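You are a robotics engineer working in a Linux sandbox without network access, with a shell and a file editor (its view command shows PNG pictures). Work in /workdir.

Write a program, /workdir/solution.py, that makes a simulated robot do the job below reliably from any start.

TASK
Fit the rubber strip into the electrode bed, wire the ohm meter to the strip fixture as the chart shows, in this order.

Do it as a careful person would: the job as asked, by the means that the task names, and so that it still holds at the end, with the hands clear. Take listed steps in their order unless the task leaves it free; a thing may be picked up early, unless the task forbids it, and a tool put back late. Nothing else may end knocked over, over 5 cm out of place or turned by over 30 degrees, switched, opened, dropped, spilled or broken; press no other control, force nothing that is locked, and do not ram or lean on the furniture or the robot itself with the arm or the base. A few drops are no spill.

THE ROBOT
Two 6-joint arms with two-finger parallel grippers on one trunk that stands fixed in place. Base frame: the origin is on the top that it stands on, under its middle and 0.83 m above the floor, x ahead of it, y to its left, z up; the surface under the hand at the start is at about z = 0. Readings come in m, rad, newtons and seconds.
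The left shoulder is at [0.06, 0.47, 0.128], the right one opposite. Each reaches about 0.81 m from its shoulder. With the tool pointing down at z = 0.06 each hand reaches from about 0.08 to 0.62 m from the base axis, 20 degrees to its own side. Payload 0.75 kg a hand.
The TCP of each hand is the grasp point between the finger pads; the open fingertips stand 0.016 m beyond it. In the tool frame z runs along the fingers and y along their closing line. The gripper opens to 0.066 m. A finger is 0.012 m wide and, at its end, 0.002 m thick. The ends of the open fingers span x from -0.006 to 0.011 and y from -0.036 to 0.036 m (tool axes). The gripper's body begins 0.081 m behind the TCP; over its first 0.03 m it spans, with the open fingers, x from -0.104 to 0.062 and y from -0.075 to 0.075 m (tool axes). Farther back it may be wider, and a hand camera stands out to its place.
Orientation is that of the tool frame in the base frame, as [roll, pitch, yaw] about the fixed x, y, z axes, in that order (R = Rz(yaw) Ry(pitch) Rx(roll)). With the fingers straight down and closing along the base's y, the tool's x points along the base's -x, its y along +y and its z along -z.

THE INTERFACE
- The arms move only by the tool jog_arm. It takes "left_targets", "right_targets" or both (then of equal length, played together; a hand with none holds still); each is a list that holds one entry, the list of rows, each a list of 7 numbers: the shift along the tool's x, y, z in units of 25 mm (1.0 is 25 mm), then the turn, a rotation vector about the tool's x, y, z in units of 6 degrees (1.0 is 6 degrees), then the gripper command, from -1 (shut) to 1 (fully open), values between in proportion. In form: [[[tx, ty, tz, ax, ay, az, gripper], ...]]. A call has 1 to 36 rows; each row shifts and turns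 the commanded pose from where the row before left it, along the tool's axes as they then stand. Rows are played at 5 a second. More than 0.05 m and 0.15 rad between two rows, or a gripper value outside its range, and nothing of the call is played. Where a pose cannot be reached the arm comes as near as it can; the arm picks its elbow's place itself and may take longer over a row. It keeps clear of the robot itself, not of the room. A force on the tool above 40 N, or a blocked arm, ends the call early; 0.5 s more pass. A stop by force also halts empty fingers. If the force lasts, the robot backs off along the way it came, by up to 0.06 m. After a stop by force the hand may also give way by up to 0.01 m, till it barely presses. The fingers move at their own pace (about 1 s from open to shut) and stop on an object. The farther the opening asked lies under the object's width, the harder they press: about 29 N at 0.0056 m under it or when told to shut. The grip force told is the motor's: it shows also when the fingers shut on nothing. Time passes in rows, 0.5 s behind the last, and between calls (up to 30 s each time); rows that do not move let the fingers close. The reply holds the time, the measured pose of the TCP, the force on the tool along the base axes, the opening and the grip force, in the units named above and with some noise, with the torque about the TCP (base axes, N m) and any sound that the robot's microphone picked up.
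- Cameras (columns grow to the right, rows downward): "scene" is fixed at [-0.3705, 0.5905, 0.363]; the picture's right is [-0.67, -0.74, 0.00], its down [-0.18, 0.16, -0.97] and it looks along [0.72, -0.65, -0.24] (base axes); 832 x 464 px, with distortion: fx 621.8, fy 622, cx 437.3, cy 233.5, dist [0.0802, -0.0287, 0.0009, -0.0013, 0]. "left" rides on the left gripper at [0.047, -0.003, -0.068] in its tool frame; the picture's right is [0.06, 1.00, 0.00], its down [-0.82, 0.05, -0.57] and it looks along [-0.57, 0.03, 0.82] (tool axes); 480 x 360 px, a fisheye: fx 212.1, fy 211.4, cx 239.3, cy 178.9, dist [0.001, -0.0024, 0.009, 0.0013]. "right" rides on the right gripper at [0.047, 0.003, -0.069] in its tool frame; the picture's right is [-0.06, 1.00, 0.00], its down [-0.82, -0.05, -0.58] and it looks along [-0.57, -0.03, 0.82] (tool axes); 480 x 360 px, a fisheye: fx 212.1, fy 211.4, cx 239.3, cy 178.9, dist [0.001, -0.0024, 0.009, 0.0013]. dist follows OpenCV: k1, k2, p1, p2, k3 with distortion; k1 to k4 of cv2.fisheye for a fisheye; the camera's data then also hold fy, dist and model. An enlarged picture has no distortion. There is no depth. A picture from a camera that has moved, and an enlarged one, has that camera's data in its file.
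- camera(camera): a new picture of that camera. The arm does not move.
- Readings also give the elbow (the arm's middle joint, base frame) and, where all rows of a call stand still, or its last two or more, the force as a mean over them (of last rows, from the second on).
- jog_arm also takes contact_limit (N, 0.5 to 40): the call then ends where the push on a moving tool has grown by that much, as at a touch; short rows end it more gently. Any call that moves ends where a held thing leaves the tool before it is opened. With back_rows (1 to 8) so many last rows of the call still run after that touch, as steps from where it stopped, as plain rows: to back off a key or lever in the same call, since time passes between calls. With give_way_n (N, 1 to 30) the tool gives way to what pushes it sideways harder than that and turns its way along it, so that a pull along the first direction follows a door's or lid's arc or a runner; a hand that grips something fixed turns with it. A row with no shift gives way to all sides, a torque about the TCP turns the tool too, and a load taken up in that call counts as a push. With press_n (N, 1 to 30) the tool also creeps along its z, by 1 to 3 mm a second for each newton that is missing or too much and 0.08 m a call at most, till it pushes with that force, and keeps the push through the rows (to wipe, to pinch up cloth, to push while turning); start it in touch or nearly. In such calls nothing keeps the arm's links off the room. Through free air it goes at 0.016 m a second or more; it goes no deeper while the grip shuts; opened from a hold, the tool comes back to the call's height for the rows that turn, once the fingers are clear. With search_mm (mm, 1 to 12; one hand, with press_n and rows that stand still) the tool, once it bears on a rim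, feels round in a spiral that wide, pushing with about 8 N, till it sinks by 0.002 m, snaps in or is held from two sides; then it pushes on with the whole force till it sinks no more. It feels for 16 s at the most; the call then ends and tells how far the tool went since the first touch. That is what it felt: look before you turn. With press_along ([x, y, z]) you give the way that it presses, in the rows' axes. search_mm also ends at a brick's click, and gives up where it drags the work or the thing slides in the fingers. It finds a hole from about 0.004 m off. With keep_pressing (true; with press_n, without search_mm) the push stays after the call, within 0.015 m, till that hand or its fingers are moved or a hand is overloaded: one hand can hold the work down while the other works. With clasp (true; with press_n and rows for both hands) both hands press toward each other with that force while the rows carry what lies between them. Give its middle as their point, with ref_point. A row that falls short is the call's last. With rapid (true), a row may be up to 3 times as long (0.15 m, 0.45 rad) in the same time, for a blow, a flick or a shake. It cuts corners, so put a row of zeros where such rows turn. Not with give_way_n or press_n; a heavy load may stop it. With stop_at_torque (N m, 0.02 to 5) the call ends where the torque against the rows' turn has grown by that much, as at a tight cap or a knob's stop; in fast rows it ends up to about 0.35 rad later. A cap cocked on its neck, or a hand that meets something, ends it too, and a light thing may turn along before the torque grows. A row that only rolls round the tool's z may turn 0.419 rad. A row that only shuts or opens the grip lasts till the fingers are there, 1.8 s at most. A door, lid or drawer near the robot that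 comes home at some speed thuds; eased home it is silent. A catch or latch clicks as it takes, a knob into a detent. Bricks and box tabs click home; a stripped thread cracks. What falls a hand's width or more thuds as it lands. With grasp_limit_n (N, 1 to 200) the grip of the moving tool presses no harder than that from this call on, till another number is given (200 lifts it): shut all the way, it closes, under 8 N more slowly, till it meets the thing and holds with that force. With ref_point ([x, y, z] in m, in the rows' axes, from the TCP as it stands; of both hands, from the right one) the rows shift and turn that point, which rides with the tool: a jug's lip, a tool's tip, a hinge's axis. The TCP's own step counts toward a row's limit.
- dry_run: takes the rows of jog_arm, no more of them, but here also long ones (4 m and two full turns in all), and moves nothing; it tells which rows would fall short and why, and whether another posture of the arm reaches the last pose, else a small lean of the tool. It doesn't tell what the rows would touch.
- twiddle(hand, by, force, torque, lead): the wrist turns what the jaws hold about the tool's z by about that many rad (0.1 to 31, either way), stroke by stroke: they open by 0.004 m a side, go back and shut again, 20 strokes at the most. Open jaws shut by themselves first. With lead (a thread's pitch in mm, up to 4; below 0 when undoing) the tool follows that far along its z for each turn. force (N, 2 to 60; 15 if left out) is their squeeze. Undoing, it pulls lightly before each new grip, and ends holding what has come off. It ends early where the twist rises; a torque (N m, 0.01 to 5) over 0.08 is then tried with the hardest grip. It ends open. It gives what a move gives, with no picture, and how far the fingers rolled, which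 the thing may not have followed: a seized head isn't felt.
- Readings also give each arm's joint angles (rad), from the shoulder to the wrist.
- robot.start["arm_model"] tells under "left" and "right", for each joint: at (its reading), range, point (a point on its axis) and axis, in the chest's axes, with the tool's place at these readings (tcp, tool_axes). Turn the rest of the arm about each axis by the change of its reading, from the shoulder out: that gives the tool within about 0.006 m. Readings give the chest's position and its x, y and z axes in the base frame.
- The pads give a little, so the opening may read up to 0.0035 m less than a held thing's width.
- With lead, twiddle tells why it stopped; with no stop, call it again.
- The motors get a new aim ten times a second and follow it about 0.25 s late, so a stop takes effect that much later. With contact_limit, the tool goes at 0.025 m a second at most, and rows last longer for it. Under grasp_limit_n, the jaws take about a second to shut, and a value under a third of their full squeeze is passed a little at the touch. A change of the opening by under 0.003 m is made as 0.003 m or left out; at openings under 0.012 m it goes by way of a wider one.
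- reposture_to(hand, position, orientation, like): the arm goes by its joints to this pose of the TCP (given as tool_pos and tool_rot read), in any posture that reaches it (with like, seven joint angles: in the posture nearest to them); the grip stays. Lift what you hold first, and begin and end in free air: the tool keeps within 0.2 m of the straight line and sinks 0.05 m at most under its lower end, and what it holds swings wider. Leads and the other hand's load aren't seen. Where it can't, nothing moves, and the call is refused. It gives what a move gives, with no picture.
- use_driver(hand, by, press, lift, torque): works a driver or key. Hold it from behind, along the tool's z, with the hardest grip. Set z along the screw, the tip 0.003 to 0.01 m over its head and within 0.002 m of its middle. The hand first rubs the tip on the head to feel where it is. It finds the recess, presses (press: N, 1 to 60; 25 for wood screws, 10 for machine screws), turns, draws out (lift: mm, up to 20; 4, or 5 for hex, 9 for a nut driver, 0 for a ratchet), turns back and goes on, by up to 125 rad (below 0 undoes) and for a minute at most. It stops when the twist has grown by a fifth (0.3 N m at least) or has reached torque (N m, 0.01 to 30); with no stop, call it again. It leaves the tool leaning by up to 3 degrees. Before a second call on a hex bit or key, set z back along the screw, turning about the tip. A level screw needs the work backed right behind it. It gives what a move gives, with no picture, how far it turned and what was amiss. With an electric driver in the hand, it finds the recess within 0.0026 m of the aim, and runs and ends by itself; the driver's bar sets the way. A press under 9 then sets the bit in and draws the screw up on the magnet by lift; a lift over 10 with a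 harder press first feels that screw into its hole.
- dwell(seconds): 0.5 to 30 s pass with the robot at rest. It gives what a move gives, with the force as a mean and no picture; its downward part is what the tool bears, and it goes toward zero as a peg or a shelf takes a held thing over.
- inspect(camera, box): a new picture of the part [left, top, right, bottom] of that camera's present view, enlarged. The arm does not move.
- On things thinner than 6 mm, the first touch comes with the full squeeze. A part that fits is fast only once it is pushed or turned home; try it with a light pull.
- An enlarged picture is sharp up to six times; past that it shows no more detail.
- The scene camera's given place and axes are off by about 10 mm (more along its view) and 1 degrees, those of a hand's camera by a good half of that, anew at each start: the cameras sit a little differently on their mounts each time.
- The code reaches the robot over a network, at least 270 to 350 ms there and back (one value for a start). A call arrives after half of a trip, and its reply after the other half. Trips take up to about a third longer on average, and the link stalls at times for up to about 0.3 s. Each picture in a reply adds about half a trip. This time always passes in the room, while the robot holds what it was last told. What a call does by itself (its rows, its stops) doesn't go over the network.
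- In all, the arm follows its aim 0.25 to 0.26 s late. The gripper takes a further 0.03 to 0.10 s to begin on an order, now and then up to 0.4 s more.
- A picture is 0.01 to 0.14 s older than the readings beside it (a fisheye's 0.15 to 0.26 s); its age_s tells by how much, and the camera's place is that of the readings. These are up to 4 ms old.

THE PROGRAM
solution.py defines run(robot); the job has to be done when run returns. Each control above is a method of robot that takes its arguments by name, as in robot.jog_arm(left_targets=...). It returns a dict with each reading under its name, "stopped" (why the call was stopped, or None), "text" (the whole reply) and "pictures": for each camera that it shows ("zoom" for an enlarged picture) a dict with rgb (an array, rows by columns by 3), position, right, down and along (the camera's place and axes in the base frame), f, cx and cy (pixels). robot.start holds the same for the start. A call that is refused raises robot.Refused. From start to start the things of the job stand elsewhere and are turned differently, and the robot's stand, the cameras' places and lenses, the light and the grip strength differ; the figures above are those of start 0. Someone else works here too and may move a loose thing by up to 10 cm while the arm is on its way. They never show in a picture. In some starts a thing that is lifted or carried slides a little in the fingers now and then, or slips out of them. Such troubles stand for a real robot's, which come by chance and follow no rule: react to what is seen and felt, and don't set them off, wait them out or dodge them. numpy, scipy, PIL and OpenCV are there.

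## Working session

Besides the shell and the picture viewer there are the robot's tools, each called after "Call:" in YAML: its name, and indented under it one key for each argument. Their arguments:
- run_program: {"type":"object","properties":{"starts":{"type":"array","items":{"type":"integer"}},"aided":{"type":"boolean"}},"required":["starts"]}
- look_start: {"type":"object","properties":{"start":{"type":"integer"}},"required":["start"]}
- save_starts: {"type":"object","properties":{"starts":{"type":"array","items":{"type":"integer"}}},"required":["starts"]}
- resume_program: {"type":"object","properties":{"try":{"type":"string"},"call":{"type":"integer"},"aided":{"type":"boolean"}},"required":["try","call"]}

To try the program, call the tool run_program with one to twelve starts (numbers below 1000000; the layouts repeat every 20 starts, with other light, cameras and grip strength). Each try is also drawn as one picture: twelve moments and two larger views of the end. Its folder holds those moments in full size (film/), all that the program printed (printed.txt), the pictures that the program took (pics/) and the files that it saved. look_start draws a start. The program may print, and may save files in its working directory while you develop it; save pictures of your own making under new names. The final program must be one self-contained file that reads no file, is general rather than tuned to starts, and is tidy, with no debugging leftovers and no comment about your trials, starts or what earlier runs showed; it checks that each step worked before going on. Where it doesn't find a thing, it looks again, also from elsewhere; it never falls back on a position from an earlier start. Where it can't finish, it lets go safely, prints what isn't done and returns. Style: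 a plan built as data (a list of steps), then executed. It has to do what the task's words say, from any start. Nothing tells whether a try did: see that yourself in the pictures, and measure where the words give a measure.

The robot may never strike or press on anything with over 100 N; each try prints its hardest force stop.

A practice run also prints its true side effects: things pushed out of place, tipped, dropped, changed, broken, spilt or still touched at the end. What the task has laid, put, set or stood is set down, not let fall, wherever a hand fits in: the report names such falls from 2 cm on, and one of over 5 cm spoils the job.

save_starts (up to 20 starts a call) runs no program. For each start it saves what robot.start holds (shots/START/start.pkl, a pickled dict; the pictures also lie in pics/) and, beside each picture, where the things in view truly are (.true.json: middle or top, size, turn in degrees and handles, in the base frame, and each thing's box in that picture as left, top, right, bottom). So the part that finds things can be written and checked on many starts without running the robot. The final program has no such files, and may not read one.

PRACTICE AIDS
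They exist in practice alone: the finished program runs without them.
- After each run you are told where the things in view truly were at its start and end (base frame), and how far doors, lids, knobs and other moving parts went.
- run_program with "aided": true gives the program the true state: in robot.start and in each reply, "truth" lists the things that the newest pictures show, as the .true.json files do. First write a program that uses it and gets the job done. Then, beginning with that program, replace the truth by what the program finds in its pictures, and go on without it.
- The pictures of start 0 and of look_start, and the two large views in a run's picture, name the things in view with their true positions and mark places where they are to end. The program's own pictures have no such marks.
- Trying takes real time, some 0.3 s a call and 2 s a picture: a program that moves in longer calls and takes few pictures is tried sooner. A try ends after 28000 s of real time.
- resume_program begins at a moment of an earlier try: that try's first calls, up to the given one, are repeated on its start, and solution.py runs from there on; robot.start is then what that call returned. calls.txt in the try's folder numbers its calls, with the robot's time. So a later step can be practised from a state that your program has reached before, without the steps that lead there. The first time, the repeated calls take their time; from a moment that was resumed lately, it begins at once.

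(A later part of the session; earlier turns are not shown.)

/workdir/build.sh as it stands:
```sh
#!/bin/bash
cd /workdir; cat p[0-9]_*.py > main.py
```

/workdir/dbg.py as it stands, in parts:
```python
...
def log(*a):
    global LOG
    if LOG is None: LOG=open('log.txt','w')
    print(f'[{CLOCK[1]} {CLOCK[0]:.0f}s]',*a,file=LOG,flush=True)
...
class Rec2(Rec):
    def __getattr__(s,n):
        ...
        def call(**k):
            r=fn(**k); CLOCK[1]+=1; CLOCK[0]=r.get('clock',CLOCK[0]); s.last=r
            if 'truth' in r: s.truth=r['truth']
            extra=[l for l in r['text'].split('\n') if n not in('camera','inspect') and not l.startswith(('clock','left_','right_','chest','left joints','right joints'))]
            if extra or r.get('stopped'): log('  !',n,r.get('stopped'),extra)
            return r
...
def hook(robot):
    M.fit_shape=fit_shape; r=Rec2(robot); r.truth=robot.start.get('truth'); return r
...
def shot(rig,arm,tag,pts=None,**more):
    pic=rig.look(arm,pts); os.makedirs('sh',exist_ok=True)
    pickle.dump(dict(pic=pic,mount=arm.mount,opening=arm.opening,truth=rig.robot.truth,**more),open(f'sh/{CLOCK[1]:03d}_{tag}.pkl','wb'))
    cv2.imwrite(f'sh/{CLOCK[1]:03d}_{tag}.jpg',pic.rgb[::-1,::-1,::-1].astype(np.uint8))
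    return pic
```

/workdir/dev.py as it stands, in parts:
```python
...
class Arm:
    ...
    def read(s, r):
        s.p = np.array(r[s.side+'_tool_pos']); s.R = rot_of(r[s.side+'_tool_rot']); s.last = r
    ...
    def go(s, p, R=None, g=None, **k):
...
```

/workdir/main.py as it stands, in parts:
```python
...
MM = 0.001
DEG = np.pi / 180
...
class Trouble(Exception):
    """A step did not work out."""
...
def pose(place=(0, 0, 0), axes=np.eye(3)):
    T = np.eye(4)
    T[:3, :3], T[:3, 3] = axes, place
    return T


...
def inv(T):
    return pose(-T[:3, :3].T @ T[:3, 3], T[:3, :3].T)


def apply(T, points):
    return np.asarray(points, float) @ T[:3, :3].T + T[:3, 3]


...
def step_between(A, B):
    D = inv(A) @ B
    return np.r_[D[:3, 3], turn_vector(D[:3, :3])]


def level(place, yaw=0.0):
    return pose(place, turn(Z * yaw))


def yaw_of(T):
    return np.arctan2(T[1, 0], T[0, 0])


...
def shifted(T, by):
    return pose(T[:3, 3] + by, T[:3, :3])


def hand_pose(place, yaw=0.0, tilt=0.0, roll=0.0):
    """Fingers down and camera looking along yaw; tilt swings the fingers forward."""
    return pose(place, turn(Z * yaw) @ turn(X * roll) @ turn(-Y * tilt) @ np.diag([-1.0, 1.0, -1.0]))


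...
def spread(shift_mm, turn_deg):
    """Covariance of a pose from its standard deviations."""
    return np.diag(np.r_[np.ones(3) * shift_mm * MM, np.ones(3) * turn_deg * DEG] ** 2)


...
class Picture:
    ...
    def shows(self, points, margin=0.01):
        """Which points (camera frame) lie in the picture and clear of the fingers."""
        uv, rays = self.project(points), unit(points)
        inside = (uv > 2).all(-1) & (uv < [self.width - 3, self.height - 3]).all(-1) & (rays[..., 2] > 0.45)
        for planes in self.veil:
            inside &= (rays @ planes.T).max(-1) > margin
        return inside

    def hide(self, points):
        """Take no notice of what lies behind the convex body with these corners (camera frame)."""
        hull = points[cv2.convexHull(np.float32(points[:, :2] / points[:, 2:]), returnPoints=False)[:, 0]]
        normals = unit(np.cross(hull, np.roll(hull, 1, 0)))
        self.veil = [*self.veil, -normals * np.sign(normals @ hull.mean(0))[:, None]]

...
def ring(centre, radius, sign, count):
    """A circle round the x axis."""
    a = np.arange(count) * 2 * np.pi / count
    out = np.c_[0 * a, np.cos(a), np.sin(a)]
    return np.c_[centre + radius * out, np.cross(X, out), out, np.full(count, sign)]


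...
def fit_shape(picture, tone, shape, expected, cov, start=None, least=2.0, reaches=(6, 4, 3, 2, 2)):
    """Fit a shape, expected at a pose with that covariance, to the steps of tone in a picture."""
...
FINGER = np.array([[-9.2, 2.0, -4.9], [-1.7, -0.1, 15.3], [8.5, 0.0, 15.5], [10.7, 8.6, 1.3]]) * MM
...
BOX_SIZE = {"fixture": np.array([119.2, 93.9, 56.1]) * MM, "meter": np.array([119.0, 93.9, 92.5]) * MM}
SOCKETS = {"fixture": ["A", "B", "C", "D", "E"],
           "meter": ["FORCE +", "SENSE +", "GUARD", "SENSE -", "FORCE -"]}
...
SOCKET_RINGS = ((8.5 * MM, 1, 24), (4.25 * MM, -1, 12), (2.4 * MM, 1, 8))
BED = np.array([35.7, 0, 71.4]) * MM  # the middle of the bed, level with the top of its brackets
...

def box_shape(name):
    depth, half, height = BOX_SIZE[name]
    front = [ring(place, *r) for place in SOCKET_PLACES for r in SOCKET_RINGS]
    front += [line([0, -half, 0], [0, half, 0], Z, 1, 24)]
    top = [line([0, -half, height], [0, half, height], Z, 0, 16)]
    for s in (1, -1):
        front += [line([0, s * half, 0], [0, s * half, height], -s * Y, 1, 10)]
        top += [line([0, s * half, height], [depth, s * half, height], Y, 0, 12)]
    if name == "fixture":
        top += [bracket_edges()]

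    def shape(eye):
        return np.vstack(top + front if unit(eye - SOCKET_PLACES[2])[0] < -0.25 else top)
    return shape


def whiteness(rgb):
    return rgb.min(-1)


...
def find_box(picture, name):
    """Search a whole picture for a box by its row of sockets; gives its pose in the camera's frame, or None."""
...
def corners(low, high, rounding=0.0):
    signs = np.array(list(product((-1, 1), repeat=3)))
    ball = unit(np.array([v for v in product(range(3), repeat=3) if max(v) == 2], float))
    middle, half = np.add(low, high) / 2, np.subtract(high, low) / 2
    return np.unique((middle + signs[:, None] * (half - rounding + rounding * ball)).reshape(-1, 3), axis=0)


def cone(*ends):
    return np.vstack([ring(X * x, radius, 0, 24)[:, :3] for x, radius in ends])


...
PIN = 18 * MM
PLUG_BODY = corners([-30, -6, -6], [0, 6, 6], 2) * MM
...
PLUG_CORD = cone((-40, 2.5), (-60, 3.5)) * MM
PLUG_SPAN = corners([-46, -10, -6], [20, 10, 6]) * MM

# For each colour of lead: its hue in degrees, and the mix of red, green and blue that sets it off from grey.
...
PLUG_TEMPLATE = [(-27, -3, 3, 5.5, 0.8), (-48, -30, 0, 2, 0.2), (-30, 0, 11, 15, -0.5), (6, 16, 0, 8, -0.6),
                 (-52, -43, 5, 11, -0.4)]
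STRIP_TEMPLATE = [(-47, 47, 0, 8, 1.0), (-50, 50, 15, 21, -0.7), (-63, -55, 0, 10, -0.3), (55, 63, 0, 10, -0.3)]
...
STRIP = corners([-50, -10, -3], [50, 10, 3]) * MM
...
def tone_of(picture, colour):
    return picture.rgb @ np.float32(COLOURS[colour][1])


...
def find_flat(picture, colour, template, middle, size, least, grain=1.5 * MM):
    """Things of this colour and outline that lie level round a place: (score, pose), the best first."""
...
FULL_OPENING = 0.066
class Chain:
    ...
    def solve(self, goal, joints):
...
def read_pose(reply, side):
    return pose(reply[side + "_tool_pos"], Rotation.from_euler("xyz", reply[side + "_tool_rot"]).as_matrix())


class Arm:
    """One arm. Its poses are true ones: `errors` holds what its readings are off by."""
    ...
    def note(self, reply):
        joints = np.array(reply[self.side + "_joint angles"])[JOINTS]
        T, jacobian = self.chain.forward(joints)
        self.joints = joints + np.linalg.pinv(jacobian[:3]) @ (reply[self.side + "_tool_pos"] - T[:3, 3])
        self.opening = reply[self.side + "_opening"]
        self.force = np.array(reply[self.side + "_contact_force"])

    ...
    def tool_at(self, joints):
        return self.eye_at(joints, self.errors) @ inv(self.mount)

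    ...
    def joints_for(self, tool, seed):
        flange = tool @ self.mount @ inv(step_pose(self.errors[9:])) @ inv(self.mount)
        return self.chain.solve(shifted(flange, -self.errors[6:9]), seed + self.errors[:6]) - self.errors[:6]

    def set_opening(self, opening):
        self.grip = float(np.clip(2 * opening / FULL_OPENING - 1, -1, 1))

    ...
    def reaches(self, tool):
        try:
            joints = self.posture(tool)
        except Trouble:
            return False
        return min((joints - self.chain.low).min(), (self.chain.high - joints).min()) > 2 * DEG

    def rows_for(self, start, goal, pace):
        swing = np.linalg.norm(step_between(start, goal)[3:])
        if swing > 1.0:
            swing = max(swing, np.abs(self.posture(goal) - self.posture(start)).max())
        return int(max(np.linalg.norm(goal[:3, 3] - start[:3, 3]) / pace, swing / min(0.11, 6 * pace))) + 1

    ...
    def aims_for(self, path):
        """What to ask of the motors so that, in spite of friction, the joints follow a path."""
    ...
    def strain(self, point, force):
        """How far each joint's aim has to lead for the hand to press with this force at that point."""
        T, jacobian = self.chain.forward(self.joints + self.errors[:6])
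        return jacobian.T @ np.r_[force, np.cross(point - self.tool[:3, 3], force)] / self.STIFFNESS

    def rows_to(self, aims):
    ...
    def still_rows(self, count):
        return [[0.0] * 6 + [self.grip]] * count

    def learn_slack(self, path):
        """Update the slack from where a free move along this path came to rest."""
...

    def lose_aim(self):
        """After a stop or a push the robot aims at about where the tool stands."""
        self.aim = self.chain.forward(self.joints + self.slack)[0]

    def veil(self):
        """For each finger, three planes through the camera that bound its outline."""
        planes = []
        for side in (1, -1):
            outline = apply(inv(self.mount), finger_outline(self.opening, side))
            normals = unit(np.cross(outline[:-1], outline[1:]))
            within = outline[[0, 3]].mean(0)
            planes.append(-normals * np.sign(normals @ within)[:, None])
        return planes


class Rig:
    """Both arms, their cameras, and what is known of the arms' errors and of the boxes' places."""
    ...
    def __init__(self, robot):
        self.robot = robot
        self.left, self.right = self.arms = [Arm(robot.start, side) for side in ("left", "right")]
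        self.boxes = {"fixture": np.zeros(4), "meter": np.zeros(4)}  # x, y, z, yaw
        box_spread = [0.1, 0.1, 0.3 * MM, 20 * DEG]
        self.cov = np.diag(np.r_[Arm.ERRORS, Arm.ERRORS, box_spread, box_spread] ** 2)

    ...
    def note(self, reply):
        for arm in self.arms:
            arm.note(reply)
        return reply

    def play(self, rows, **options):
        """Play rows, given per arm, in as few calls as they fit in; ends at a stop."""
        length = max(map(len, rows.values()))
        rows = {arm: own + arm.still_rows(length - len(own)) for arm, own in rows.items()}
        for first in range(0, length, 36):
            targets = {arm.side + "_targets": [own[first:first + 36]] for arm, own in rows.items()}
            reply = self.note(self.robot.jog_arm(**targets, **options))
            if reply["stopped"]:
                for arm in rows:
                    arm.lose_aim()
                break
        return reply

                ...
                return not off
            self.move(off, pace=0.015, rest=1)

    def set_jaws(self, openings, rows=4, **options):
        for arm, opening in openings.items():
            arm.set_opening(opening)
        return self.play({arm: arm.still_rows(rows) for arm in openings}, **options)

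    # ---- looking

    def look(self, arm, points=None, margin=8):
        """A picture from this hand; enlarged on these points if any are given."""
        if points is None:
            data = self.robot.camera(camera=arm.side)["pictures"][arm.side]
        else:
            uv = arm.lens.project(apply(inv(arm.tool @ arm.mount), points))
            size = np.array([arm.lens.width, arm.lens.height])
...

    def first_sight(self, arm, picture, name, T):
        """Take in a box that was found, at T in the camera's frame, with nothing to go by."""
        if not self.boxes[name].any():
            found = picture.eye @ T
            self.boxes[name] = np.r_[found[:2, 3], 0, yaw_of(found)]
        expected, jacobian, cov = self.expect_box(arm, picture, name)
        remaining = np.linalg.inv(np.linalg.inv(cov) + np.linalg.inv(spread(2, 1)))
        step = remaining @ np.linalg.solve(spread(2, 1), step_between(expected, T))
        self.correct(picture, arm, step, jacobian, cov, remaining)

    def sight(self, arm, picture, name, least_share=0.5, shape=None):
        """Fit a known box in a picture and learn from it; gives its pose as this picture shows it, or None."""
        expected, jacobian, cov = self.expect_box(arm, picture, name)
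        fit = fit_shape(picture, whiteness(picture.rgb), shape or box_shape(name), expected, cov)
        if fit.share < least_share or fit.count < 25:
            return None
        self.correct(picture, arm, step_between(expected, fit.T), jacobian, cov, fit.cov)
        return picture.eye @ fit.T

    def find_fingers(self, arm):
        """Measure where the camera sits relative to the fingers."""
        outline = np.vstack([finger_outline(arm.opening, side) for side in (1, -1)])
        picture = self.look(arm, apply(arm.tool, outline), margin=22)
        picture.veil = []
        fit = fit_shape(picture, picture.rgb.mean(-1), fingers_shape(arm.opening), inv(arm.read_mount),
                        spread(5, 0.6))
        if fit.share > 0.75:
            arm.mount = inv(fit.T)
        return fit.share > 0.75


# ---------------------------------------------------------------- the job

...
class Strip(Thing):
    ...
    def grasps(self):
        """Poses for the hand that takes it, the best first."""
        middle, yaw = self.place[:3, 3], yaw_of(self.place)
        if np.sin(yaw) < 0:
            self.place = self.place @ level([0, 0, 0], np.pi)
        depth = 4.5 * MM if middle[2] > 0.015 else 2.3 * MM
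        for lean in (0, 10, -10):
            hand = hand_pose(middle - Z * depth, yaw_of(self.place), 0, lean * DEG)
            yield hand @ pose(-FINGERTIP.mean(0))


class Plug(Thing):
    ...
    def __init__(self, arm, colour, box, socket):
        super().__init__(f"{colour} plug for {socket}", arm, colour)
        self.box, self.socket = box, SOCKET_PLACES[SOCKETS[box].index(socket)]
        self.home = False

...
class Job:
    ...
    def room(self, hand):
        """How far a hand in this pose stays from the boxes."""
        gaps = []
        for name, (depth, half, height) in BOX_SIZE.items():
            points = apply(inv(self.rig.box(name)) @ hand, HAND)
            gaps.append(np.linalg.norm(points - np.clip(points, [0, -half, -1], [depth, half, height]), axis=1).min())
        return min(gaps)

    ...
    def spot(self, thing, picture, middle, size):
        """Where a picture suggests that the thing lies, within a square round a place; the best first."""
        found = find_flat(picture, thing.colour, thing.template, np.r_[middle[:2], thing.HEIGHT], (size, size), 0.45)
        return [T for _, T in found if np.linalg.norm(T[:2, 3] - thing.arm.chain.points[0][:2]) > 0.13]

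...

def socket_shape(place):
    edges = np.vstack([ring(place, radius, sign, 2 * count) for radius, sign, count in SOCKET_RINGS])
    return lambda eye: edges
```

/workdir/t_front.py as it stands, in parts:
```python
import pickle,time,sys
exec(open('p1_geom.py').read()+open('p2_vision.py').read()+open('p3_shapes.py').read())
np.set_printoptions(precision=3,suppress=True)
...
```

```bash
cd /workdir
python3 - <<'EOF'
s=open('p5_arm.py').read()
old=s[s.index("    def lose_aim"):s.index("    def veil")]
s=s.replace(old,'')
old=s[s.index("    def play(self"):s.index("    def set_jaws")]
new='''    def play(self, rows, may_stop=False):
        """Play rows, given per arm, in as few calls as they fit in."""
        length = max(map(len, rows.values()))
        rows = {arm: own + arm.still_rows(length - len(own)) for arm, own in rows.items()}
        for first in range(0, length, 36):
            reply = self.note(self.robot.jog_arm(**{arm.side + "_targets": [own[first:first + 36]]
                                                    for arm, own in rows.items()}))
            if reply["stopped"]:
                for arm in self.arms:
                    arm.aim = read_pose(reply, arm.side)
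                if may_stop:
                    break
                raise Trouble(reply["stopped"])
        return reply

    def move(self, goals, pace=0.03, rest=2):
        """Move arms in step, each through as many poses; pace is the longest way in a row."""
        counts = np.max([[arm.rows_for(*leg, pace) for leg in zip([arm.tool, *poses], poses)]
                         for arm, poses in goals.items()], 0)
        paths = {arm: arm.route(poses, counts) for arm, poses in goals.items()}
        self.play({arm: arm.rows_to(arm.aims_for(path)) + arm.still_rows(rest) for arm, path in paths.items()})
        for arm, path in paths.items():
            arm.learn_slack(path)

    def run_up(self, goals, learn=0.0):
        """Each arm runs up through its three poses; learn is the share of the miss that goes into its slack."""
        plans = {arm: arm.run_up(*poses) for arm, poses in goals.items()}
        self.play({arm: arm.rows_to(aims) for arm, (aims, _) in plans.items()})
        for arm, (_, end) in plans.items():
            arm.slack = arm.slack + learn * (end - arm.joints)

    def ease(self, arms):
        """Let these arms stop pushing."""
        self.play({arm: arm.rows_to([arm.joints + arm.slack]) + arm.still_rows(1) for arm in arms})

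'''
s=s.replace(old,new)
old=s[s.index("    def set_jaws"):s.index("    # ---- looking")]
s=s.replace(old,'''    def set_jaws(self, openings):
        for arm, opening in openings.items():
            arm.set_opening(opening)
        self.play({arm: arm.still_rows(4) for arm in openings})

''')
s=s.replace('''    def first_sight(self''','''    def doubt(self, name, shift_mm, turn_deg):
        """Allow for a box having moved."""
        first = 2 * len(Arm.ERRORS) + 4 * list(self.boxes).index(name)
        self.cov[first:first + 4, first:first + 4] += np.diag([shift_mm * MM, shift_mm * MM, 0, turn_deg * DEG]) ** 2

    def first_sight(self''')
s=s.replace('''        if not self.boxes[name].any():
            found = picture.eye @ T
            self.boxes[name] = np.r_[found[:2, 3], 0, yaw_of(found)]
''','''        found = picture.eye @ T
        self.boxes[name] = np.r_[found[:2, 3], 0, yaw_of(found)]
        self.doubt(name, 100, 20)
''')
s=s.replace("box_spread = [0.1, 0.1, 0.3 * MM, 20 * DEG]","box_spread = [0, 0, 0.3 * MM, 0]")
s=s.replace('''least_share=0.5, shape=None):''','''shape=None):''').replace("fit.share < least_share","fit.share < 0.5")
s=s.replace('''        if fit.share > 0.75:
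            arm.mount = inv(fit.T)
        return fit.share > 0.75
''','''        if fit.share > 0.75:
            arm.mount = inv(fit.T)
        return fit.share > 0.75


''').rstrip('\n')+'\n\n\n'
open('p5_arm.py','w').write(s)

s=open('p1_geom.py').read()
s=s.replace('''def hand_pose(''','''def raised(T, height):
    return shifted(T, Z * max(0.0, height - T[2, 3]))


def hand_pose(''')
open('p1_geom.py','w').write(s)

s=open('p3_shapes.py').read()
s=s.replace('''def box_shape(name):
    depth, half, height = BOX_SIZE[name]
    front = [ring(place, *r) for place in SOCKET_PLACES for r in SOCKET_RINGS]
''','''def box_shape(name, density=1):
    depth, half, height = BOX_SIZE[name]
    front = [ring(place, radius, sign, count * density)
             for place in SOCKET_PLACES for radius, sign, count in SOCKET_RINGS]
''').replace("Z, 1, 24)]","Z, 1, 24 * density)]").replace("Z, 0, 16)]","Z, 0, 16 * density)]")
open('p3_shapes.py','w').write(s)
EOF
cat > p6_job.py <<'EOF'
# ---------------------------------------------------------------- the things of the job

FINGERTIP = FINGER[1:3] * [1, 0, 1]

# Points on the underside of a hand (tool frame): rail, knuckles, camera, fingers.
HAND = np.array([*product(range(-35, 41, 25), range(-75, 76, 5), [-79]), *product([-28, 0, 28], [-41, 41], [-50]),
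                 *product([40, 62], [-10, 10], [-62]), *product([-2, 9], [-14, 14], [15])]) * MM


class Thing:
    """A loose thing and its arm: `place` is where it was last seen lying, `held` its pose in the hand."""

    def __init__(self, name, arm, colour):
        self.name, self.arm, self.colour = name, arm, colour
        self.place = self.held = None
        self.home = False

    @property
    def carried(self):
        return self.arm.tool @ self.held

    def hand_for(self, T):
        """The hand's pose that brings the held thing to T."""
        return T @ inv(self.held)

    def fit(self, picture, expected, cov):
        """Its pose, near an expected one, as a picture shows it; None if the outline isn't there."""
        fit = fit_shape(picture, tone_of(picture, self.colour), self.shape, inv(picture.eye) @ expected, cov)
        return picture.eye @ fit.T if fit.share > 0.65 and fit.count > 25 else None


class Strip(Thing):
    WIDTH, OPENING, HEIGHTS = 0.020, 0.038, (0.019, 0.004, 0.065)
    SPAN = corners([-56, -16, -3], [56, 16, 3]) * MM
    shape, template = staticmethod(strip_shape), STRIP_TEMPLATE

    def grasps(self):
        """Poses for the hand that takes it, the best first."""
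        middle, yaw = self.place[:3, 3], yaw_of(self.place) % np.pi
        depth = 4.5 * MM if 0.015 < middle[2] < 0.03 else 2.5 * MM
        for lean, heading in product((0, 8, -8), (yaw, yaw - np.pi)):
            yield hand_pose(middle - Z * depth, heading, 0, lean * DEG) @ pose(-FINGERTIP.mean(0))


class Plug(Thing):
    WIDTH, OPENING, HEIGHTS = 0.012, 0.026, (0.012,)
    SPAN = corners([-46, -10, -6], [20, 10, 6]) * MM
    shape, template = staticmethod(plug_shape), PLUG_TEMPLATE

    def __init__(self, arm, colour, box, socket):
        super().__init__(f"{colour} plug for {socket}", arm, colour)
        self.box, self.socket = box, SOCKET_PLACES[SOCKETS[box].index(socket)]
        self.started = False  # its pin is in the socket, whether right home or not

    def grasps(self):
        """Poses for the hand that takes it, the best first."""
        middle, yaw = apply(self.place, [-18 * MM, 0, 0]), yaw_of(self.place)
        choices = product(np.arange(-20, 21, 4), np.arange(-20, 21, 5))
        for skew, lean in sorted(choices, key=lambda choice: np.abs(choice).sum()):
            hand = hand_pose([0, 0, 0], yaw + skew * DEG, 20 * DEG, lean * DEG)
            tips = apply(hand, FINGERTIP)
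            lowest = tips[:, 2].min() - abs(np.sin(lean * DEG)) * self.OPENING / 2
            yield shifted(hand, middle - np.r_[tips.mean(0)[:2], lowest + 5.3 * MM])


# ---------------------------------------------------------------- the job

WIRING = {"red": ("FORCE +", "A"), "yellow": ("SENSE +", "B"), "green": ("GUARD", "E"), "blue": ("SENSE -", "C"),
          "black": ("FORCE -", "D")}


class Job:
    SETBACKS = 10  # how often a step may start over

    # Views of a box for the calibration: place (mm, y outward), yaw, tilt, roll, and whether of the other box.
    BOX_VIEWS = [([-70, 0, 120], 0, 40, 0, False), ([-70, 90, 130], -40, 35, 0, False),
                 ([-70, 10, 170], 20, 5, 0, False), ([-60, 20, 140], 0, 30, -25, False),
                 ([-100, 0, 140], -40, 35, 0, True)]
    # Places (x, y outward, z) to look over the table from.
    LOOKOUTS = [(0.17, 0.22, 0.22), (0.26, 0.26, 0.22), (0.2, 0.1, 0.2), (0.34, 0.2, 0.24), (0.14, 0.14, 0.16)]

    def __init__(self, robot):
        self.rig = rig = Rig(robot)
        self.works_on = {rig.left: "meter", rig.right: "fixture"}
        self.strip = Strip("strip", rig.right, "black")
        self.leads = {colour: [Plug(rig.left, colour, "meter", ours), Plug(rig.right, colour, "fixture", theirs)]
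                      for colour, (ours, theirs) in WIRING.items()}
        self.plugs = sum(self.leads.values(), [])
        self.things = [self.strip, *self.plugs]

    def persist(self, things, advance):
        """Go on with these things, starting over after a setback, until all are home."""
        setbacks = 0
        while not all(thing.home for thing in things):
            try:
                advance([thing for thing in things if not thing.home])
            except Trouble as trouble:
                setbacks += 1
                if setbacks > self.SETBACKS:
                    raise
                print("Starting over:", trouble)
                self.take_stock()

    def take_stock(self):
        self.rig.note(self.rig.robot.dwell(seconds=1.0))
        for thing in self.things:
            if thing.held is not None and thing.arm.opening < thing.WIDTH / 2:
                thing.place = thing.held = None

    # ---- the boxes

    def find_boxes(self):
        rig, missing = self.rig, dict(self.works_on)
        for x, y, z in [(0.22, 0.05, 0.2), (0.18, 0.11, 0.22), (0.18, -0.01, 0.22), (0.24, 0.05, 0.16)]:
            for arm in rig.arms:
                arm.set_opening(FULL_OPENING)
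            rig.move({arm: [raised(arm.tool, 0.14), hand_pose([x, y + 0.13 * arm.sign, z], 0, 42 * DEG)]
                      for arm in rig.arms})
            for arm, name in list(missing.items()):
                if arm.mount is arm.read_mount and not rig.find_fingers(arm):
                    continue
                picture = rig.look(arm)
                found = find_box(picture, name)
                if found is not None:
                    rig.first_sight(arm, picture, name, found)
                    rig.sight(arm, picture, name)
                    del missing[arm]
            if not missing:
                return
        raise Trouble("the " + " and the ".join(missing.values()) + " can't be found")

    def calibrate(self):
        rig = self.rig
        for place, yaw, tilt, roll, crosswise in self.BOX_VIEWS:
            rig.move({arm: [hand_pose(apply(rig.box(name), np.multiply(place, [MM, MM * arm.sign, MM])),
                                      yaw * DEG * arm.sign, tilt * DEG, roll * DEG * arm.sign)]
                      for arm, name in self.works_on.items()})
            for arm, name in zip(rig.arms, list(self.works_on.values())[::-1 if crosswise else 1]):
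                depth, half, height = BOX_SIZE[name]
                span = corners([0, -half, 0], [depth / 3, half, height])
                rig.sight(arm, rig.look(arm, apply(rig.box(name), span)), name)

    def room(self, hand):
        """How far a hand in this pose stays from the boxes."""
        gaps = []
        for name, (depth, half, height) in BOX_SIZE.items():
            points = apply(inv(self.rig.box(name)) @ hand, HAND)
            gaps.append(np.linalg.norm(points - np.clip(points, [0, -half, -1], [depth, half, height]), axis=1).min())
        return min(gaps)

    def travel(self, goals, lowest=0.07):
        """Move hands to these poses, keeping as low as the boxes allow."""
        routes = {}
        for arm, goal in goals.items():
            for height in np.arange(lowest, 0.18, 0.02):
                route = [raised(arm.tool, height), raised(goal, height), goal]
                across = arm.route(route[:2], [3, 10])[3:]
                if min(self.room(arm.tool_at(joints)) for joints in across) > 0.015:
                    break
            routes[arm] = route
        self.rig.move(routes)

    # ---- finding and taking loose things

    def spot(self, thing, picture, middle, size):
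        """Where a picture suggests that the thing lies, within a square round a place; the best first."""
        found = find_flat(picture, thing.colour, thing.template, middle, (size, size), 0.45)
        feet = [arm.chain.points[0][:2] for arm in self.rig.arms]
        return [T for _, T in found if np.linalg.norm(T[:2, 3] - feet, axis=1).min() > 0.13]

    def look_out(self, arms, lookout):
        """A picture from each of these hands, high over the table, and the middle of what it shows."""
        between = np.mean([box[1] for box in self.rig.boxes.values()]) / 3
        places = {arm: np.multiply(lookout, [1, arm.sign, 1]) + Y * between for arm in arms}
        for arm in arms:
            arm.set_opening(FULL_OPENING)
        self.travel({arm: hand_pose(place) for arm, place in places.items()})
        return [(arm, self.rig.look(arm), place * [1, 1, 0] + X * 0.04) for arm, place in places.items()]

    def measure(self, thing, arm, place):
        """Look closely with a hand at a place where the thing seems to lie; gives its pose, or None."""
        picture = self.rig.look(arm, apply(place, thing.SPAN), margin=20)
        guesses = [*self.spot(thing, picture, place[:3, 3], 0.2)[:2], place]
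        fits = (thing.fit(picture, guess, spread([4, 4, 6], [4, 4, 5])) for guess in guesses)
        return next((T for T in fits if T is not None and -0.005 < T[2, 3] < 0.11 and not self.is_plugged(T)), None)

    def is_plugged(self, T):
        return any(plug.started and np.linalg.norm(T[:3, 3] - self.socket_of(plug)[:3, 3]) < 0.018
                   for plug in self.plugs)

    def search(self, things):
        """Find loose things of one kind, looking from one place after another."""
        found, kind = [], things[0]
        for lookout in self.LOOKOUTS:
            for arm, picture, middle in self.look_out(self.rig.arms, lookout):
                for height in kind.HEIGHTS:
                    for guess in self.spot(kind, picture, middle + Z * height, 0.5)[:3]:
                        if len(found) == len(things) or self.is_plugged(guess):
                            break
                        if all(np.linalg.norm(guess[:2, 3] - T[:2, 3]) > 0.06 for T in found):
                            T = self.measure(kind, arm, guess)
                            if T is not None and all(np.linalg.norm(T[:2, 3] - other[:2, 3]) > 0.01 for other in found):
                                found.append(T)
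            if len(found) == len(things):
                for thing, T in zip(things, sorted(found, key=lambda T: -T[1, 3])):
                    thing.place = T
                return
        raise Trouble(f"the {kind.name} can't be found")

    def grasp_of(self, thing):
        for hand in thing.grasps():
            if self.room(hand) > 4 * MM and thing.arm.reaches(hand):
                return hand
        raise Trouble(f"there is no room to take the {thing.name}")

    def grasp(self, things):
        """Look at things from just above, go down and shut the fingers on them."""
        rig = self.rig
        for thing in things:
            thing.arm.set_opening(thing.OPENING)
        for _ in range(3):
            hands = {thing.arm: self.grasp_of(thing) for thing in things}
            self.travel({arm: shifted(hand, Z * 0.03) for arm, hand in hands.items()})
            for thing in things:
                thing.place = self.measure(thing, thing.arm, thing.place)
                if thing.place is None:
                    raise Trouble(f"the {thing.name} isn't where it was")
            steps = np.array([step_between(hands[thing.arm], self.grasp_of(thing)) for thing in things])
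            if np.abs(steps[:, :3]).max() < 0.015 and np.abs(steps[:, 3:]).max() < 15 * DEG:
                break
        hands = {thing.arm: self.grasp_of(thing) for thing in things}
        rig.move({arm: [shifted(hand, Z * 0.018), shifted(hand, Z * 0.007)] for arm, hand in hands.items()}, pace=0.012)
        for _ in range(3):
            rig.run_up({arm: [shifted(hand, Z * up) for up in (0.007, 0.002, 0)] for arm, hand in hands.items()}, 0.6)
            hands = {arm: hand for arm, hand in hands.items()
                     if (np.abs(arm.tool - hand)[:3, 3] > [2.5 * MM, 2.5 * MM, 1.2 * MM]).any()}
            if not hands:
                break
        for thing in things:
            thing.held = inv(thing.arm.tool) @ thing.place
        rig.set_jaws({thing.arm: 0.0 for thing in things})

    def take(self, things):
        if any(thing.place is None for thing in things):
            self.search(things)
        self.grasp(things)
        self.rig.move({thing.arm: [shifted(thing.arm.tool, Z * 0.025)] for thing in things}, pace=0.015)
        for thing in things:
            self.view_held(thing)

    def view_held(self, thing, more=np.zeros((0, 3))):
        """Measure how a thing sits in the fingers; gives the picture, which also shows the further points."""
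        arm = thing.arm
        if abs(arm.opening - thing.WIDTH + 1.5 * MM) > 4 * MM:
            self.put_down([thing])
            raise Trouble(f"the {thing.name} isn't properly in the fingers")
        picture = self.rig.look(arm, np.vstack([apply(thing.carried, thing.SPAN), more]))
        hand = picture.eye @ inv(arm.mount)
        if isinstance(thing, Strip) and thing.held[0, 0] > 0:
            thing.held = thing.held @ level([0, 0, 0], np.pi)
        fits = (thing.fit(picture, hand @ thing.held, doubt)
                for doubt in (spread([3, 1.5, 2], 4), spread([7, 4, 4], 12)))
        T = next((T for T in fits if T is not None), None)
        if T is None:
            self.put_down([thing])
            raise Trouble(f"the {thing.name} can't be made out in the fingers")
        thing.held = inv(hand) @ T
        return picture

    def release(self, things):
        self.rig.ease([thing.arm for thing in things])
        self.rig.set_jaws({thing.arm: thing.WIDTH + 0.011 for thing in things})
        for thing in things:
            thing.place, thing.held = thing.carried, None
        self.rig.move({t.arm: [t.arm.tool @ pose([0, 0, -0.02]), shifted(t.arm.tool @ pose([0, 0, -0.03]), Z * 0.012)]
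                       for t in things}, pace=0.015)

    def put_down(self, things):
        """Set what the hands hold down on free ground and let go."""
        raise NotImplementedError

    # ---- the strip

    def bed(self, fixture):
        """The strip's pose when it lies on the rim of the bed."""
        return fixture @ level(BED + Z * 3 * MM, 90 * DEG)

    def lay_strip(self):
        self.persist([self.strip], self.advance_strip)

    def advance_strip(self, _):
        strip = self.strip
        if strip.held is None:
            if strip.place is None:
                self.guess_strip()
            self.take([strip])
        self.lower_strip(self.aim_strip())
        self.release([strip])
        self.check_strip()

    def guess_strip(self):
        rig, strip = self.rig, self.strip
        beside = apply(rig.box("fixture"), [0.03, -0.21, 0])
        strip.arm.set_opening(FULL_OPENING)
        self.travel({strip.arm: hand_pose(beside + [-0.08, 0, 0.2])})
        guesses = self.spot(strip, rig.look(strip.arm), beside + Z * strip.HEIGHTS[0], 0.4)
        strip.place = next(iter(guesses), None)

    def aim_strip(self):
        """Measure the strip against the fixture's plain top, then the bed from right above it."""
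        rig, strip, arm = self.rig, self.strip, self.strip.arm
        bed = self.bed(rig.box("fixture"))
        self.travel({arm: strip.hand_for(bed @ pose([0, -0.03, 0.012]))}, lowest=0.10)
        self.view_held(strip)
        rig.move({arm: [strip.hand_for(shifted(bed, Z * 0.012))]}, pace=0.015, rest=0)
        rig.run_up({arm: [strip.hand_for(shifted(bed, Z * up)) for up in (0.014, 0.008, 0.005)]}, 1.0)
        picture = rig.look(arm, apply(bed, corners([-0.07, -0.045, -0.02], [0.06, 0.02, 0])))
        picture.hide(apply(inv(arm.mount) @ strip.held, STRIP))
        rig.doubt("fixture", 2, 0.5)
        fixture = rig.sight(arm, picture, "fixture", box_shape("fixture", 3))
        if fixture is None:
            raise Trouble("the bed can't be made out")
        return self.bed(fixture)

    def lower_strip(self, bed):
        rig, strip, arm = self.rig, self.strip, self.strip.arm

        def hand(up):
            return strip.hand_for(shifted(bed, Z * up * MM))

        def ends():
            return apply(inv(bed) @ strip.carried, [[0.05, 0, 0], [-0.05, 0, 0]]) - [[0.05, 0, 0], [-0.05, 0, 0]]

        for _ in range(10):
            rig.run_up({arm: [hand(9), hand(4), hand(2)]}, 0.5)
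            if np.abs(ends()[:, :2]).max() < 0.6 * MM:
                break
        way = np.sign(arm.joints_for(hand(2), arm.joints) - arm.joints_for(hand(9), arm.joints))
        stand = arm.chain.solve(arm.aim, arm.joints) - arm.joints_for(hand(ends()[:, 2].mean() / MM), arm.joints)
        for up, reached in ((-4, -2), (-8.5, -6)):
            goal = arm.joints_for(hand(up), arm.joints) + stand
            rig.play({arm: arm.rows_to(np.linspace(arm.chain.solve(arm.aim, arm.joints), goal, 3)[1:])
                      + arm.still_rows(1)})
            if ends()[:, 2].mean() > reached * MM:
                raise Trouble("the strip stands on the rim of the bed")

    def check_strip(self):
        self.strip.home = True

    # ---- the leads

    def socket_of(self, plug, box=None):
        """The plug's pose when it is home."""
        return (self.rig.box(plug.box) if box is None else box) @ pose(plug.socket)

    def guess_plugs(self):
        for arm, picture, middle in self.look_out(self.rig.arms, self.LOOKOUTS[0]):
            for plug in self.plugs:
                if plug.arm is arm:
                    plug.place = next(iter(self.spot(plug, picture, middle + [-0.04, 0, plug.HEIGHTS[0]], 0.32)), None)

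    def wire(self, colour):
        self.persist(self.leads[colour], self.advance_lead)

    def advance_lead(self, plugs):
        held = [plug for plug in plugs if plug.held is not None]
        if not held:
            self.take(plugs)
            held = plugs
        sockets = self.aim_plugs(held)
        self.enter(sockets)
        for plug, socket in sockets.items():
            self.push(plug, socket)
        self.release(held)
        for plug in held:
            self.check_plug(plug)

    def hand_at(self, plug, socket, depth_mm):
        """The hand's pose with the plug's pin that deep in a socket."""
        return plug.hand_for(socket @ pose(X * (depth_mm * MM - PIN)))

    def tip(self, plug, socket):
        return apply(inv(socket) @ plug.carried, X * PIN)

    def aim_plugs(self, plugs):
        """Bring held plugs before their sockets, and measure each with its socket in one picture."""
        rig, sockets = self.rig, {plug: self.socket_of(plug) for plug in plugs}
        rig.move({p.arm: [raised(self.hand_at(p, s, -35), 0.07), self.hand_at(p, s, -17)] for p, s in sockets.items()},
                 rest=0)
        rig.run_up({p.arm: [self.hand_at(p, s, depth) for depth in (-19, -13, -9)] for p, s in sockets.items()}, 1.0)
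        for plug in plugs:
            picture = self.view_held(plug, apply(sockets[plug], [Z * 0.012]))
            for part in (PLUG_BODY, PLUG_PIN):
                picture.hide(apply(inv(plug.arm.mount) @ plug.held, part))
            box = rig.sight(plug.arm, picture, plug.box, socket_shape(plug.socket))
            if box is None:
                raise Trouble(f"the socket of the {plug.name} can't be made out")
            sockets[plug] = self.socket_of(plug, box)
        return sockets

    def enter(self, sockets):
        """Peck lightly at the sockets, allowing for each miss, until the pins are in."""
        aims = dict(sockets)
        for _ in range(8):
            self.rig.run_up({p.arm: [self.hand_at(p, s, depth) for depth in (-7, -1, 5)] for p, s in aims.items()})
            for plug in list(aims):
                tip = self.tip(plug, sockets[plug])
                if tip[0] > 1.5 * MM and np.linalg.norm(tip[1:]) < 1.2 * MM:
                    del aims[plug]
                else:
                    aims[plug] = aims[plug] @ pose(tip * [0, -0.6, -0.6])
            if not aims:
                return
        raise Trouble(f"the {next(iter(aims)).name} doesn't find its socket")

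    def press(self, plug, socket, depth_mm, force):
        arm = plug.arm
        near, goal = (arm.joints_for(self.hand_at(plug, socket, depth), arm.joints) for depth in (0, depth_mm))
        aim = goal + arm.slack + np.sign(goal - near) * arm.LAG + arm.strain(socket[:3, 3], socket[:3, 0] * force)
        aims = np.linspace(arm.chain.solve(arm.aim, arm.joints), aim, 4)[1:]
        return self.rig.play({arm: arm.rows_to(aims) + arm.still_rows(2)}, may_stop=True)

    def push(self, plug, socket):
        self.press(plug, socket, 11, 5)
        if self.tip(plug, socket)[0] < 4 * MM:
            raise Trouble(f"the {plug.name} doesn't go in")
        plug.started = True
        for force in (11, 13.5, 16, 19):
            reply = self.press(plug, socket, 15, force)
            if "snap" in str(reply.get("heard")) or reply["stopped"] or self.tip(plug, socket)[0] > 16.5 * MM:
                break
        self.rig.ease([plug.arm])
        self.rig.doubt(plug.box, 1.5, 0.5)

    def check_plug(self, plug):
        plug.home = True
EOF
python3 - <<'EOF'
s=open('p4_things.py').read()
s=s.replace("PLUG_SPAN = corners([-46, -10, -6], [20, 10, 6]) * MM\n","PLUG_PIN = cone((0, 2.5), (18, 2.5)) * MM\n")
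open('p4_things.py','w').write(s)
s=open('p3_shapes.py').read()
s=s.replace('''def whiteness(''','''def socket_shape(place):
    edges = np.vstack([ring(place, radius, sign, 2 * count) for radius, sign, count in SOCKET_RINGS])
    return lambda eye: edges


def whiteness(''')
open('p3_shapes.py','w').write(s)
EOF
cat >> dbg.py <<'EOF'
def tr(robot,n): return [(t.get('centre',t.get('top')),t['yaw'],t.get('tilt')) for t in (robot.truth or []) if n in t['name']]
def trace(job):
    import builtins
    M.print=lambda *a: (log('PRINT',*a),builtins.print(*a))
    def wrap(name,after=None):
        f=getattr(job,name)
        def g(*a,**k):
            if not after: log('>',name,*[getattr(x,'name',x) for y in a for x in (y if isinstance(y,(list,dict)) else [y]) if not isinstance(x,np.ndarray)])
            r=f(*a,**k)
            if after: after(r,*a)
            return r
        setattr(job,name,g)
    for n in 'find_boxes calibrate search grasp put_down aim_strip lower_strip check_strip wire enter release check_plug'.split():
        if hasattr(job,n): wrap(n)
    wrap('press',lambda r,p,s,d,f: log('  press',p.arm.side,f,'tip',job.tip(p,s)*1000,'F',p.arm.force,'lead %.0f'%(1000*np.linalg.norm((p.arm.aim-M.read_pose(r,p.arm.side))[:3,3])),r.get('heard'),r['stopped']))
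    ru=job.rig.run_up
    def run_up(goals,*a):
        ru(goals,*a); log('  run_up',*[f'{arm.side} {(arm.tool-g[2])[:3,3]*1000} F {arm.force}' for arm,g in goals.items()])
    job.rig.run_up=run_up
EOF
sed -i "s/if extra or r.get('stopped'): log/extra=[l for l in extra if not l.startswith(('stops so far','heard: snap'))]\n            if extra or r.get('stopped'): log/" dbg.py
cat > solution.py <<'EOF'
import sys; sys.path.insert(0,'/workdir')
from dbg import *
from main import *
def run(robot):
    robot=hook(robot); job=Job(robot); trace(job); rig=job.rig; L,R=rig.arms
    job.find_boxes(); job.calibrate()
    job.lay_strip(); shot(rig,R,'laid'); log(tr(robot,'strip'),tr(robot,'bed'))
    job.guess_plugs()
    for c in WIRING:
        job.wire(c)
        for p in job.leads[c]: shot(rig,p.arm,'left_'+c,apply(job.socket_of(p),p.SPAN),S=job.socket_of(p),box=p.box,socket=p.socket)
        log(tr(robot,c+' plug'),tr(robot,'bed'))
    for arm,pic,_ in job.look_out(rig.arms,(.2,.11,.2)): pass
EOF
./build.sh
```

```text
(no output)
```

Call:
run_program:
  starts: [19,5,2]
  aided: true

```text
start 19: the program crashed; ended at 70 s after 39 calls; force stops 0; side effects: fw strip is still touched; picture: runs/011_start19/film.png
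truly, at the start (base frame, m): rubber strip middle [0.357, -0.181, 0.019], turned -105.0 degrees; electrode bed top [0.337, 0.04, 0.067], turned -90.0 degrees; blue lead middle [0.109, 0.077, 0.011]; blue plug middle [0.126, 0.315, 0.014], turned -4.0 degrees; blue plug middle [0.092, -0.162, 0.014], turned -4.0 degrees; red lead middle [0.141, 0.074, 0.011]; red plug middle [0.158, 0.313, 0.014], turned -4.0 degrees; red plug middle [0.124, -0.164, 0.014], turned -4.0 degrees; green lead middle [0.173, 0.072, 0.011]; green plug middle [0.19, 0.31, 0.014], turned -4.0 degrees; green plug middle [0.156, -0.166, 0.014], turned -4.0 degrees; black lead middle [0.205, 0.07, 0.011]; black plug middle [0.222, 0.308, 0.014], turned -4.0 degrees; black plug middle [0.188, -0.169, 0.014], turned -4.0 degrees; yellow lead middle [0.237, 0.067, 0.011]; yellow plug middle [0.254, 0.306, 0.014], turned -4.0 degrees
truly, at the end (base frame, m): rubber strip middle [0.357, -0.181, 0.046], turned -105.0 degrees; electrode bed top [0.337, 0.04, 0.067], turned -90.0 degrees; blue lead middle [0.109, 0.077, 0.011]; blue plug middle [0.126, 0.315, 0.014], turned -4.0 degrees; blue plug middle [0.092, -0.162, 0.014], turned -4.0 degrees; red lead middle [0.141, 0.074, 0.011]; red plug middle [0.158, 0.313, 0.014], turned -4.0 degrees; red plug middle [0.124, -0.164, 0.014], turned -4.0 degrees; green lead middle [0.173, 0.072, 0.011]; green plug middle [0.19, 0.31, 0.014], turned -4.0 degrees; green plug middle [0.156, -0.166, 0.014], turned -4.0 degrees; black lead middle [0.205, 0.07, 0.011]; black plug middle [0.222, 0.308, 0.014], turned -4.0 degrees; black plug middle [0.188, -0.169, 0.014], turned -4.0 degrees; yellow lead middle [0.237, 0.067, 0.011]; yellow plug middle [0.254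, 0.306, 0.014], turned -4.0 degrees
Starting over: a pose is out of reach
Starting over: a pose is out of reach
Starting over: a pose is out of reach
Starting over: a pose is out of reach
Starting over: a pose is out of reach
Starting over: a pose is out of reach
Starting over: a pose is out of reach
Starting over: a pose is out of reach
Starting over: a pose is out of reach
Starting over: a pose is out of reach
Traceback (most recent call last):
  File "solution.py", line 7, in run
    job.lay_strip(); shot(rig,R,'laid'); log(tr(robot,'strip'),tr(robot,'bed'))
    ~~~~~~~~~~~~~^^
  File "/workdir/main.py", line 1079, in lay_strip
    self.persist([self.strip], self.advance_strip)
    ~~~~~~~~~~~~^^^^^^^^^^^^^^^^^^^^^^^^^^^^^^^^^^
  File "/workdir/main.py", line 886, in persist
    advance([thing for thing in things if not thing.home])
    ~~~~~~~^^^^^^^^^^^^^^^^^^^^^^^^^^^^^^^^^^^^^^^^^^^^^^^
  File "/workdir/main.py", line 1087, in advance_strip
    self.lower_strip(self.aim_strip())
                     ~~~~~~~~~~~~~~^^
  File "/workdir/dbg.py", line 57, in g
    r=f(*a,**k)
  File "/workdir/main.py", line 1103, in aim_strip
    self.travel({arm: strip.hand_for(bed @ pose([0, -0.03, 0.012]))}, lowest=0.10)
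    ~~~~~~~~~~~^^^^^^^^^^^^^^^^^^^^^^^^^^^^^^^^^^^^^^^^^^^^^^^^^^^^^^^^^^^^^^^^^^^
  File "/workdir/main.py", line 947, in travel
    across = arm.route(route[:2], [3, 10])[3:]
             ~~~~~~~~~^^^^^^^^^^^^^^^^^^^^
  File "/workdir/main.py", line 583, in route
    path.append(self.joints_for(pose(T[:3, 3] + share * (goal - T)[:3, 3], axes), path[-1]))
                ~~~~~~~~~~~~~~~^^^^^^^^^^^^^^^^^^^^^^^^^^^^^^^^^^^^^^^^^^^^^^^^^^^^^^^^^^^^
  File "/workdir/main.py", line 551, in joints_for
    return self.chain.solve(shifted(flange, -self.errors[6:9]), seed + self.errors[:6]) - self.errors[:6]
           ~~~~~~~~~~~~~~~~^^^^^^^^^^^^^^^^^^^^^^^^^^^^^^^^^^^^^^^^^^^^^^^^^^^^^^^^^^^^
  File "/workdir/main.py", line 505, in solve
    raise Trouble("a pose is out of reach")
main.Trouble: a pose is out of reach

start 5: the program ran to its end; ended at 439 s after 232 calls; force stops 0; side effects: none; picture: runs/011_start5/film.png
truly, at the start (base frame, m): rubber strip middle [0.396, -0.38, 0.019], turned -99.0 degrees; electrode bed top [0.387, -0.16, 0.067], turned -90.0 degrees; blue lead middle [0.159, 0.027, 0.011]; blue plug middle [0.172, 0.266, 0.014], turned -3.0 degrees; blue plug middle [0.146, -0.211, 0.014], turned -3.0 degrees; red lead middle [0.191, 0.025, 0.011]; red plug middle [0.204, 0.264, 0.014], turned -3.0 degrees; red plug middle [0.177, -0.213, 0.014], turned -3.0 degrees; green lead middle [0.223, 0.024, 0.011]; green plug middle [0.236, 0.262, 0.014], turned -3.0 degrees; green plug middle [0.209, -0.215, 0.014], turned -3.0 degrees; black lead middle [0.255, 0.022, 0.011]; black plug middle [0.268, 0.26, 0.014], turned -3.0 degrees; black plug middle [0.241, -0.217, 0.014], turned -3.0 degrees; yellow lead middle [0.287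, 0.02, 0.011]; yellow plug middle [0.3, 0.259, 0.014], turned -3.0 degrees
truly, at the end (base frame, m): rubber strip middle [0.389, -0.16, 0.07], turned -90.0 degrees; electrode bed top [0.387, -0.16, 0.067], turned -90.0 degrees; blue lead middle [0.22, -0.082, 0.02]; blue plug middle [0.341, 0.028, 0.032], turned -90.0 degrees; blue plug middle [0.341, -0.16, 0.032], turned 90.0 degrees; red lead middle [0.244, -0.023, 0.019]; red plug middle [0.341, 0.124, 0.032], turned -90.0 degrees; red plug middle [0.341, -0.096, 0.032], turned 90.0 degrees; green lead middle [0.246, -0.097, 0.02]; green plug middle [0.341, 0.06, 0.032], turned -90.0 degrees; green plug middle [0.341, -0.224, 0.032], turned 90.0 degrees; black lead middle [0.258, -0.083, 0.019]; black plug middle [0.337, -0.004, 0.032], turned -90.0 degrees; black plug middle [0.337, -0.192, 0.032], turned 90.0 degrees; yellow lead middle [0.293, -0.024, 0.016]; yellow plug middle [0.341, 0.092, 0.032], turned -91.0 degrees
Starting over: the strip stands on the rim of the bed
Starting over: the black plug for FORCE - doesn't go in

start 2: the program crashed; ended at 299 s after 159 calls; force stops 0; side effects: fw strip is still touched; picture: runs/011_start2/film.png
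truly, at the start (base frame, m): rubber strip middle [0.401, -0.288, 0.019], turned -85.0 degrees; electrode bed top [0.387, -0.11, 0.067], turned -90.0 degrees; blue lead middle [0.145, 0.021, 0.011]; blue plug middle [0.11, 0.257, 0.014], turned 8.0 degrees; blue plug middle [0.18, -0.215, 0.014], turned 8.0 degrees; red lead middle [0.177, 0.026, 0.011]; red plug middle [0.141, 0.262, 0.014], turned 8.0 degrees; red plug middle [0.212, -0.211, 0.014], turned 8.0 degrees; green lead middle [0.208, 0.03, 0.011]; green plug middle [0.173, 0.267, 0.014], turned 8.0 degrees; green plug middle [0.243, -0.206, 0.014], turned 8.0 degrees; black lead middle [0.24, 0.035, 0.011]; black plug middle [0.205, 0.271, 0.014], turned 8.0 degrees; black plug middle [0.275, -0.201, 0.014], turned 8.0 degrees; yellow lead middle [0.271, 0.04, 0.011]; yellow plug middle [0.236, 0.276, 0.014], turned 8.0 degrees
truly, at the end (base frame, m): rubber strip middle [0.388, -0.107, 0.074], turned -91.0 degrees; electrode bed top [0.387, -0.11, 0.067], turned -90.0 degrees; blue lead middle [0.145, 0.021, 0.011]; blue plug middle [0.11, 0.257, 0.014], turned 8.0 degrees; blue plug middle [0.18, -0.215, 0.014], turned 8.0 degrees; red lead middle [0.177, 0.026, 0.011]; red plug middle [0.141, 0.262, 0.014], turned 8.0 degrees; red plug middle [0.212, -0.211, 0.014], turned 8.0 degrees; green lead middle [0.208, 0.03, 0.011]; green plug middle [0.173, 0.267, 0.014], turned 8.0 degrees; green plug middle [0.243, -0.206, 0.014], turned 8.0 degrees; black lead middle [0.24, 0.035, 0.011]; black plug middle [0.205, 0.271, 0.014], turned 8.0 degrees; black plug middle [0.275, -0.201, 0.014], turned 8.0 degrees; yellow lead middle [0.271, 0.04, 0.011]; yellow plug middle [0.236, 0.276, 0.014],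 turned 8.0 degrees
Starting over: the strip stands on the rim of the bed
Starting over: the strip stands on the rim of the bed
Starting over: the strip stands on the rim of the bed
Starting over: the strip stands on the rim of the bed
Starting over: the strip stands on the rim of the bed
Starting over: the strip stands on the rim of the bed
Starting over: the strip stands on the rim of the bed
Starting over: the strip stands on the rim of the bed
Starting over: the strip stands on the rim of the bed
Starting over: the strip stands on the rim of the bed
Traceback (most recent call last):
  File "solution.py", line 7, in run
    job.lay_strip(); shot(rig,R,'laid'); log(tr(robot,'strip'),tr(robot,'bed'))
    ~~~~~~~~~~~~~^^
  File "/workdir/main.py", line 1079, in lay_strip
    self.persist([self.strip], self.advance_strip)
    ~~~~~~~~~~~~^^^^^^^^^^^^^^^^^^^^^^^^^^^^^^^^^^
  File "/workdir/main.py", line 886, in persist
    advance([thing for thing in things if not thing.home])
    ~~~~~~~^^^^^^^^^^^^^^^^^^^^^^^^^^^^^^^^^^^^^^^^^^^^^^^
  File "/workdir/main.py", line 1087, in advance_strip
    self.lower_strip(self.aim_strip())
    ~~~~~~~~~~~~~~~~^^^^^^^^^^^^^^^^^^
  File "/workdir/dbg.py", line 57, in g
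    r=f(*a,**k)
  File "/workdir/main.py", line 1135, in lower_strip
    raise Trouble("the strip stands on the rim of the bed")
main.Trouble: the strip stands on the rim of the bed
```

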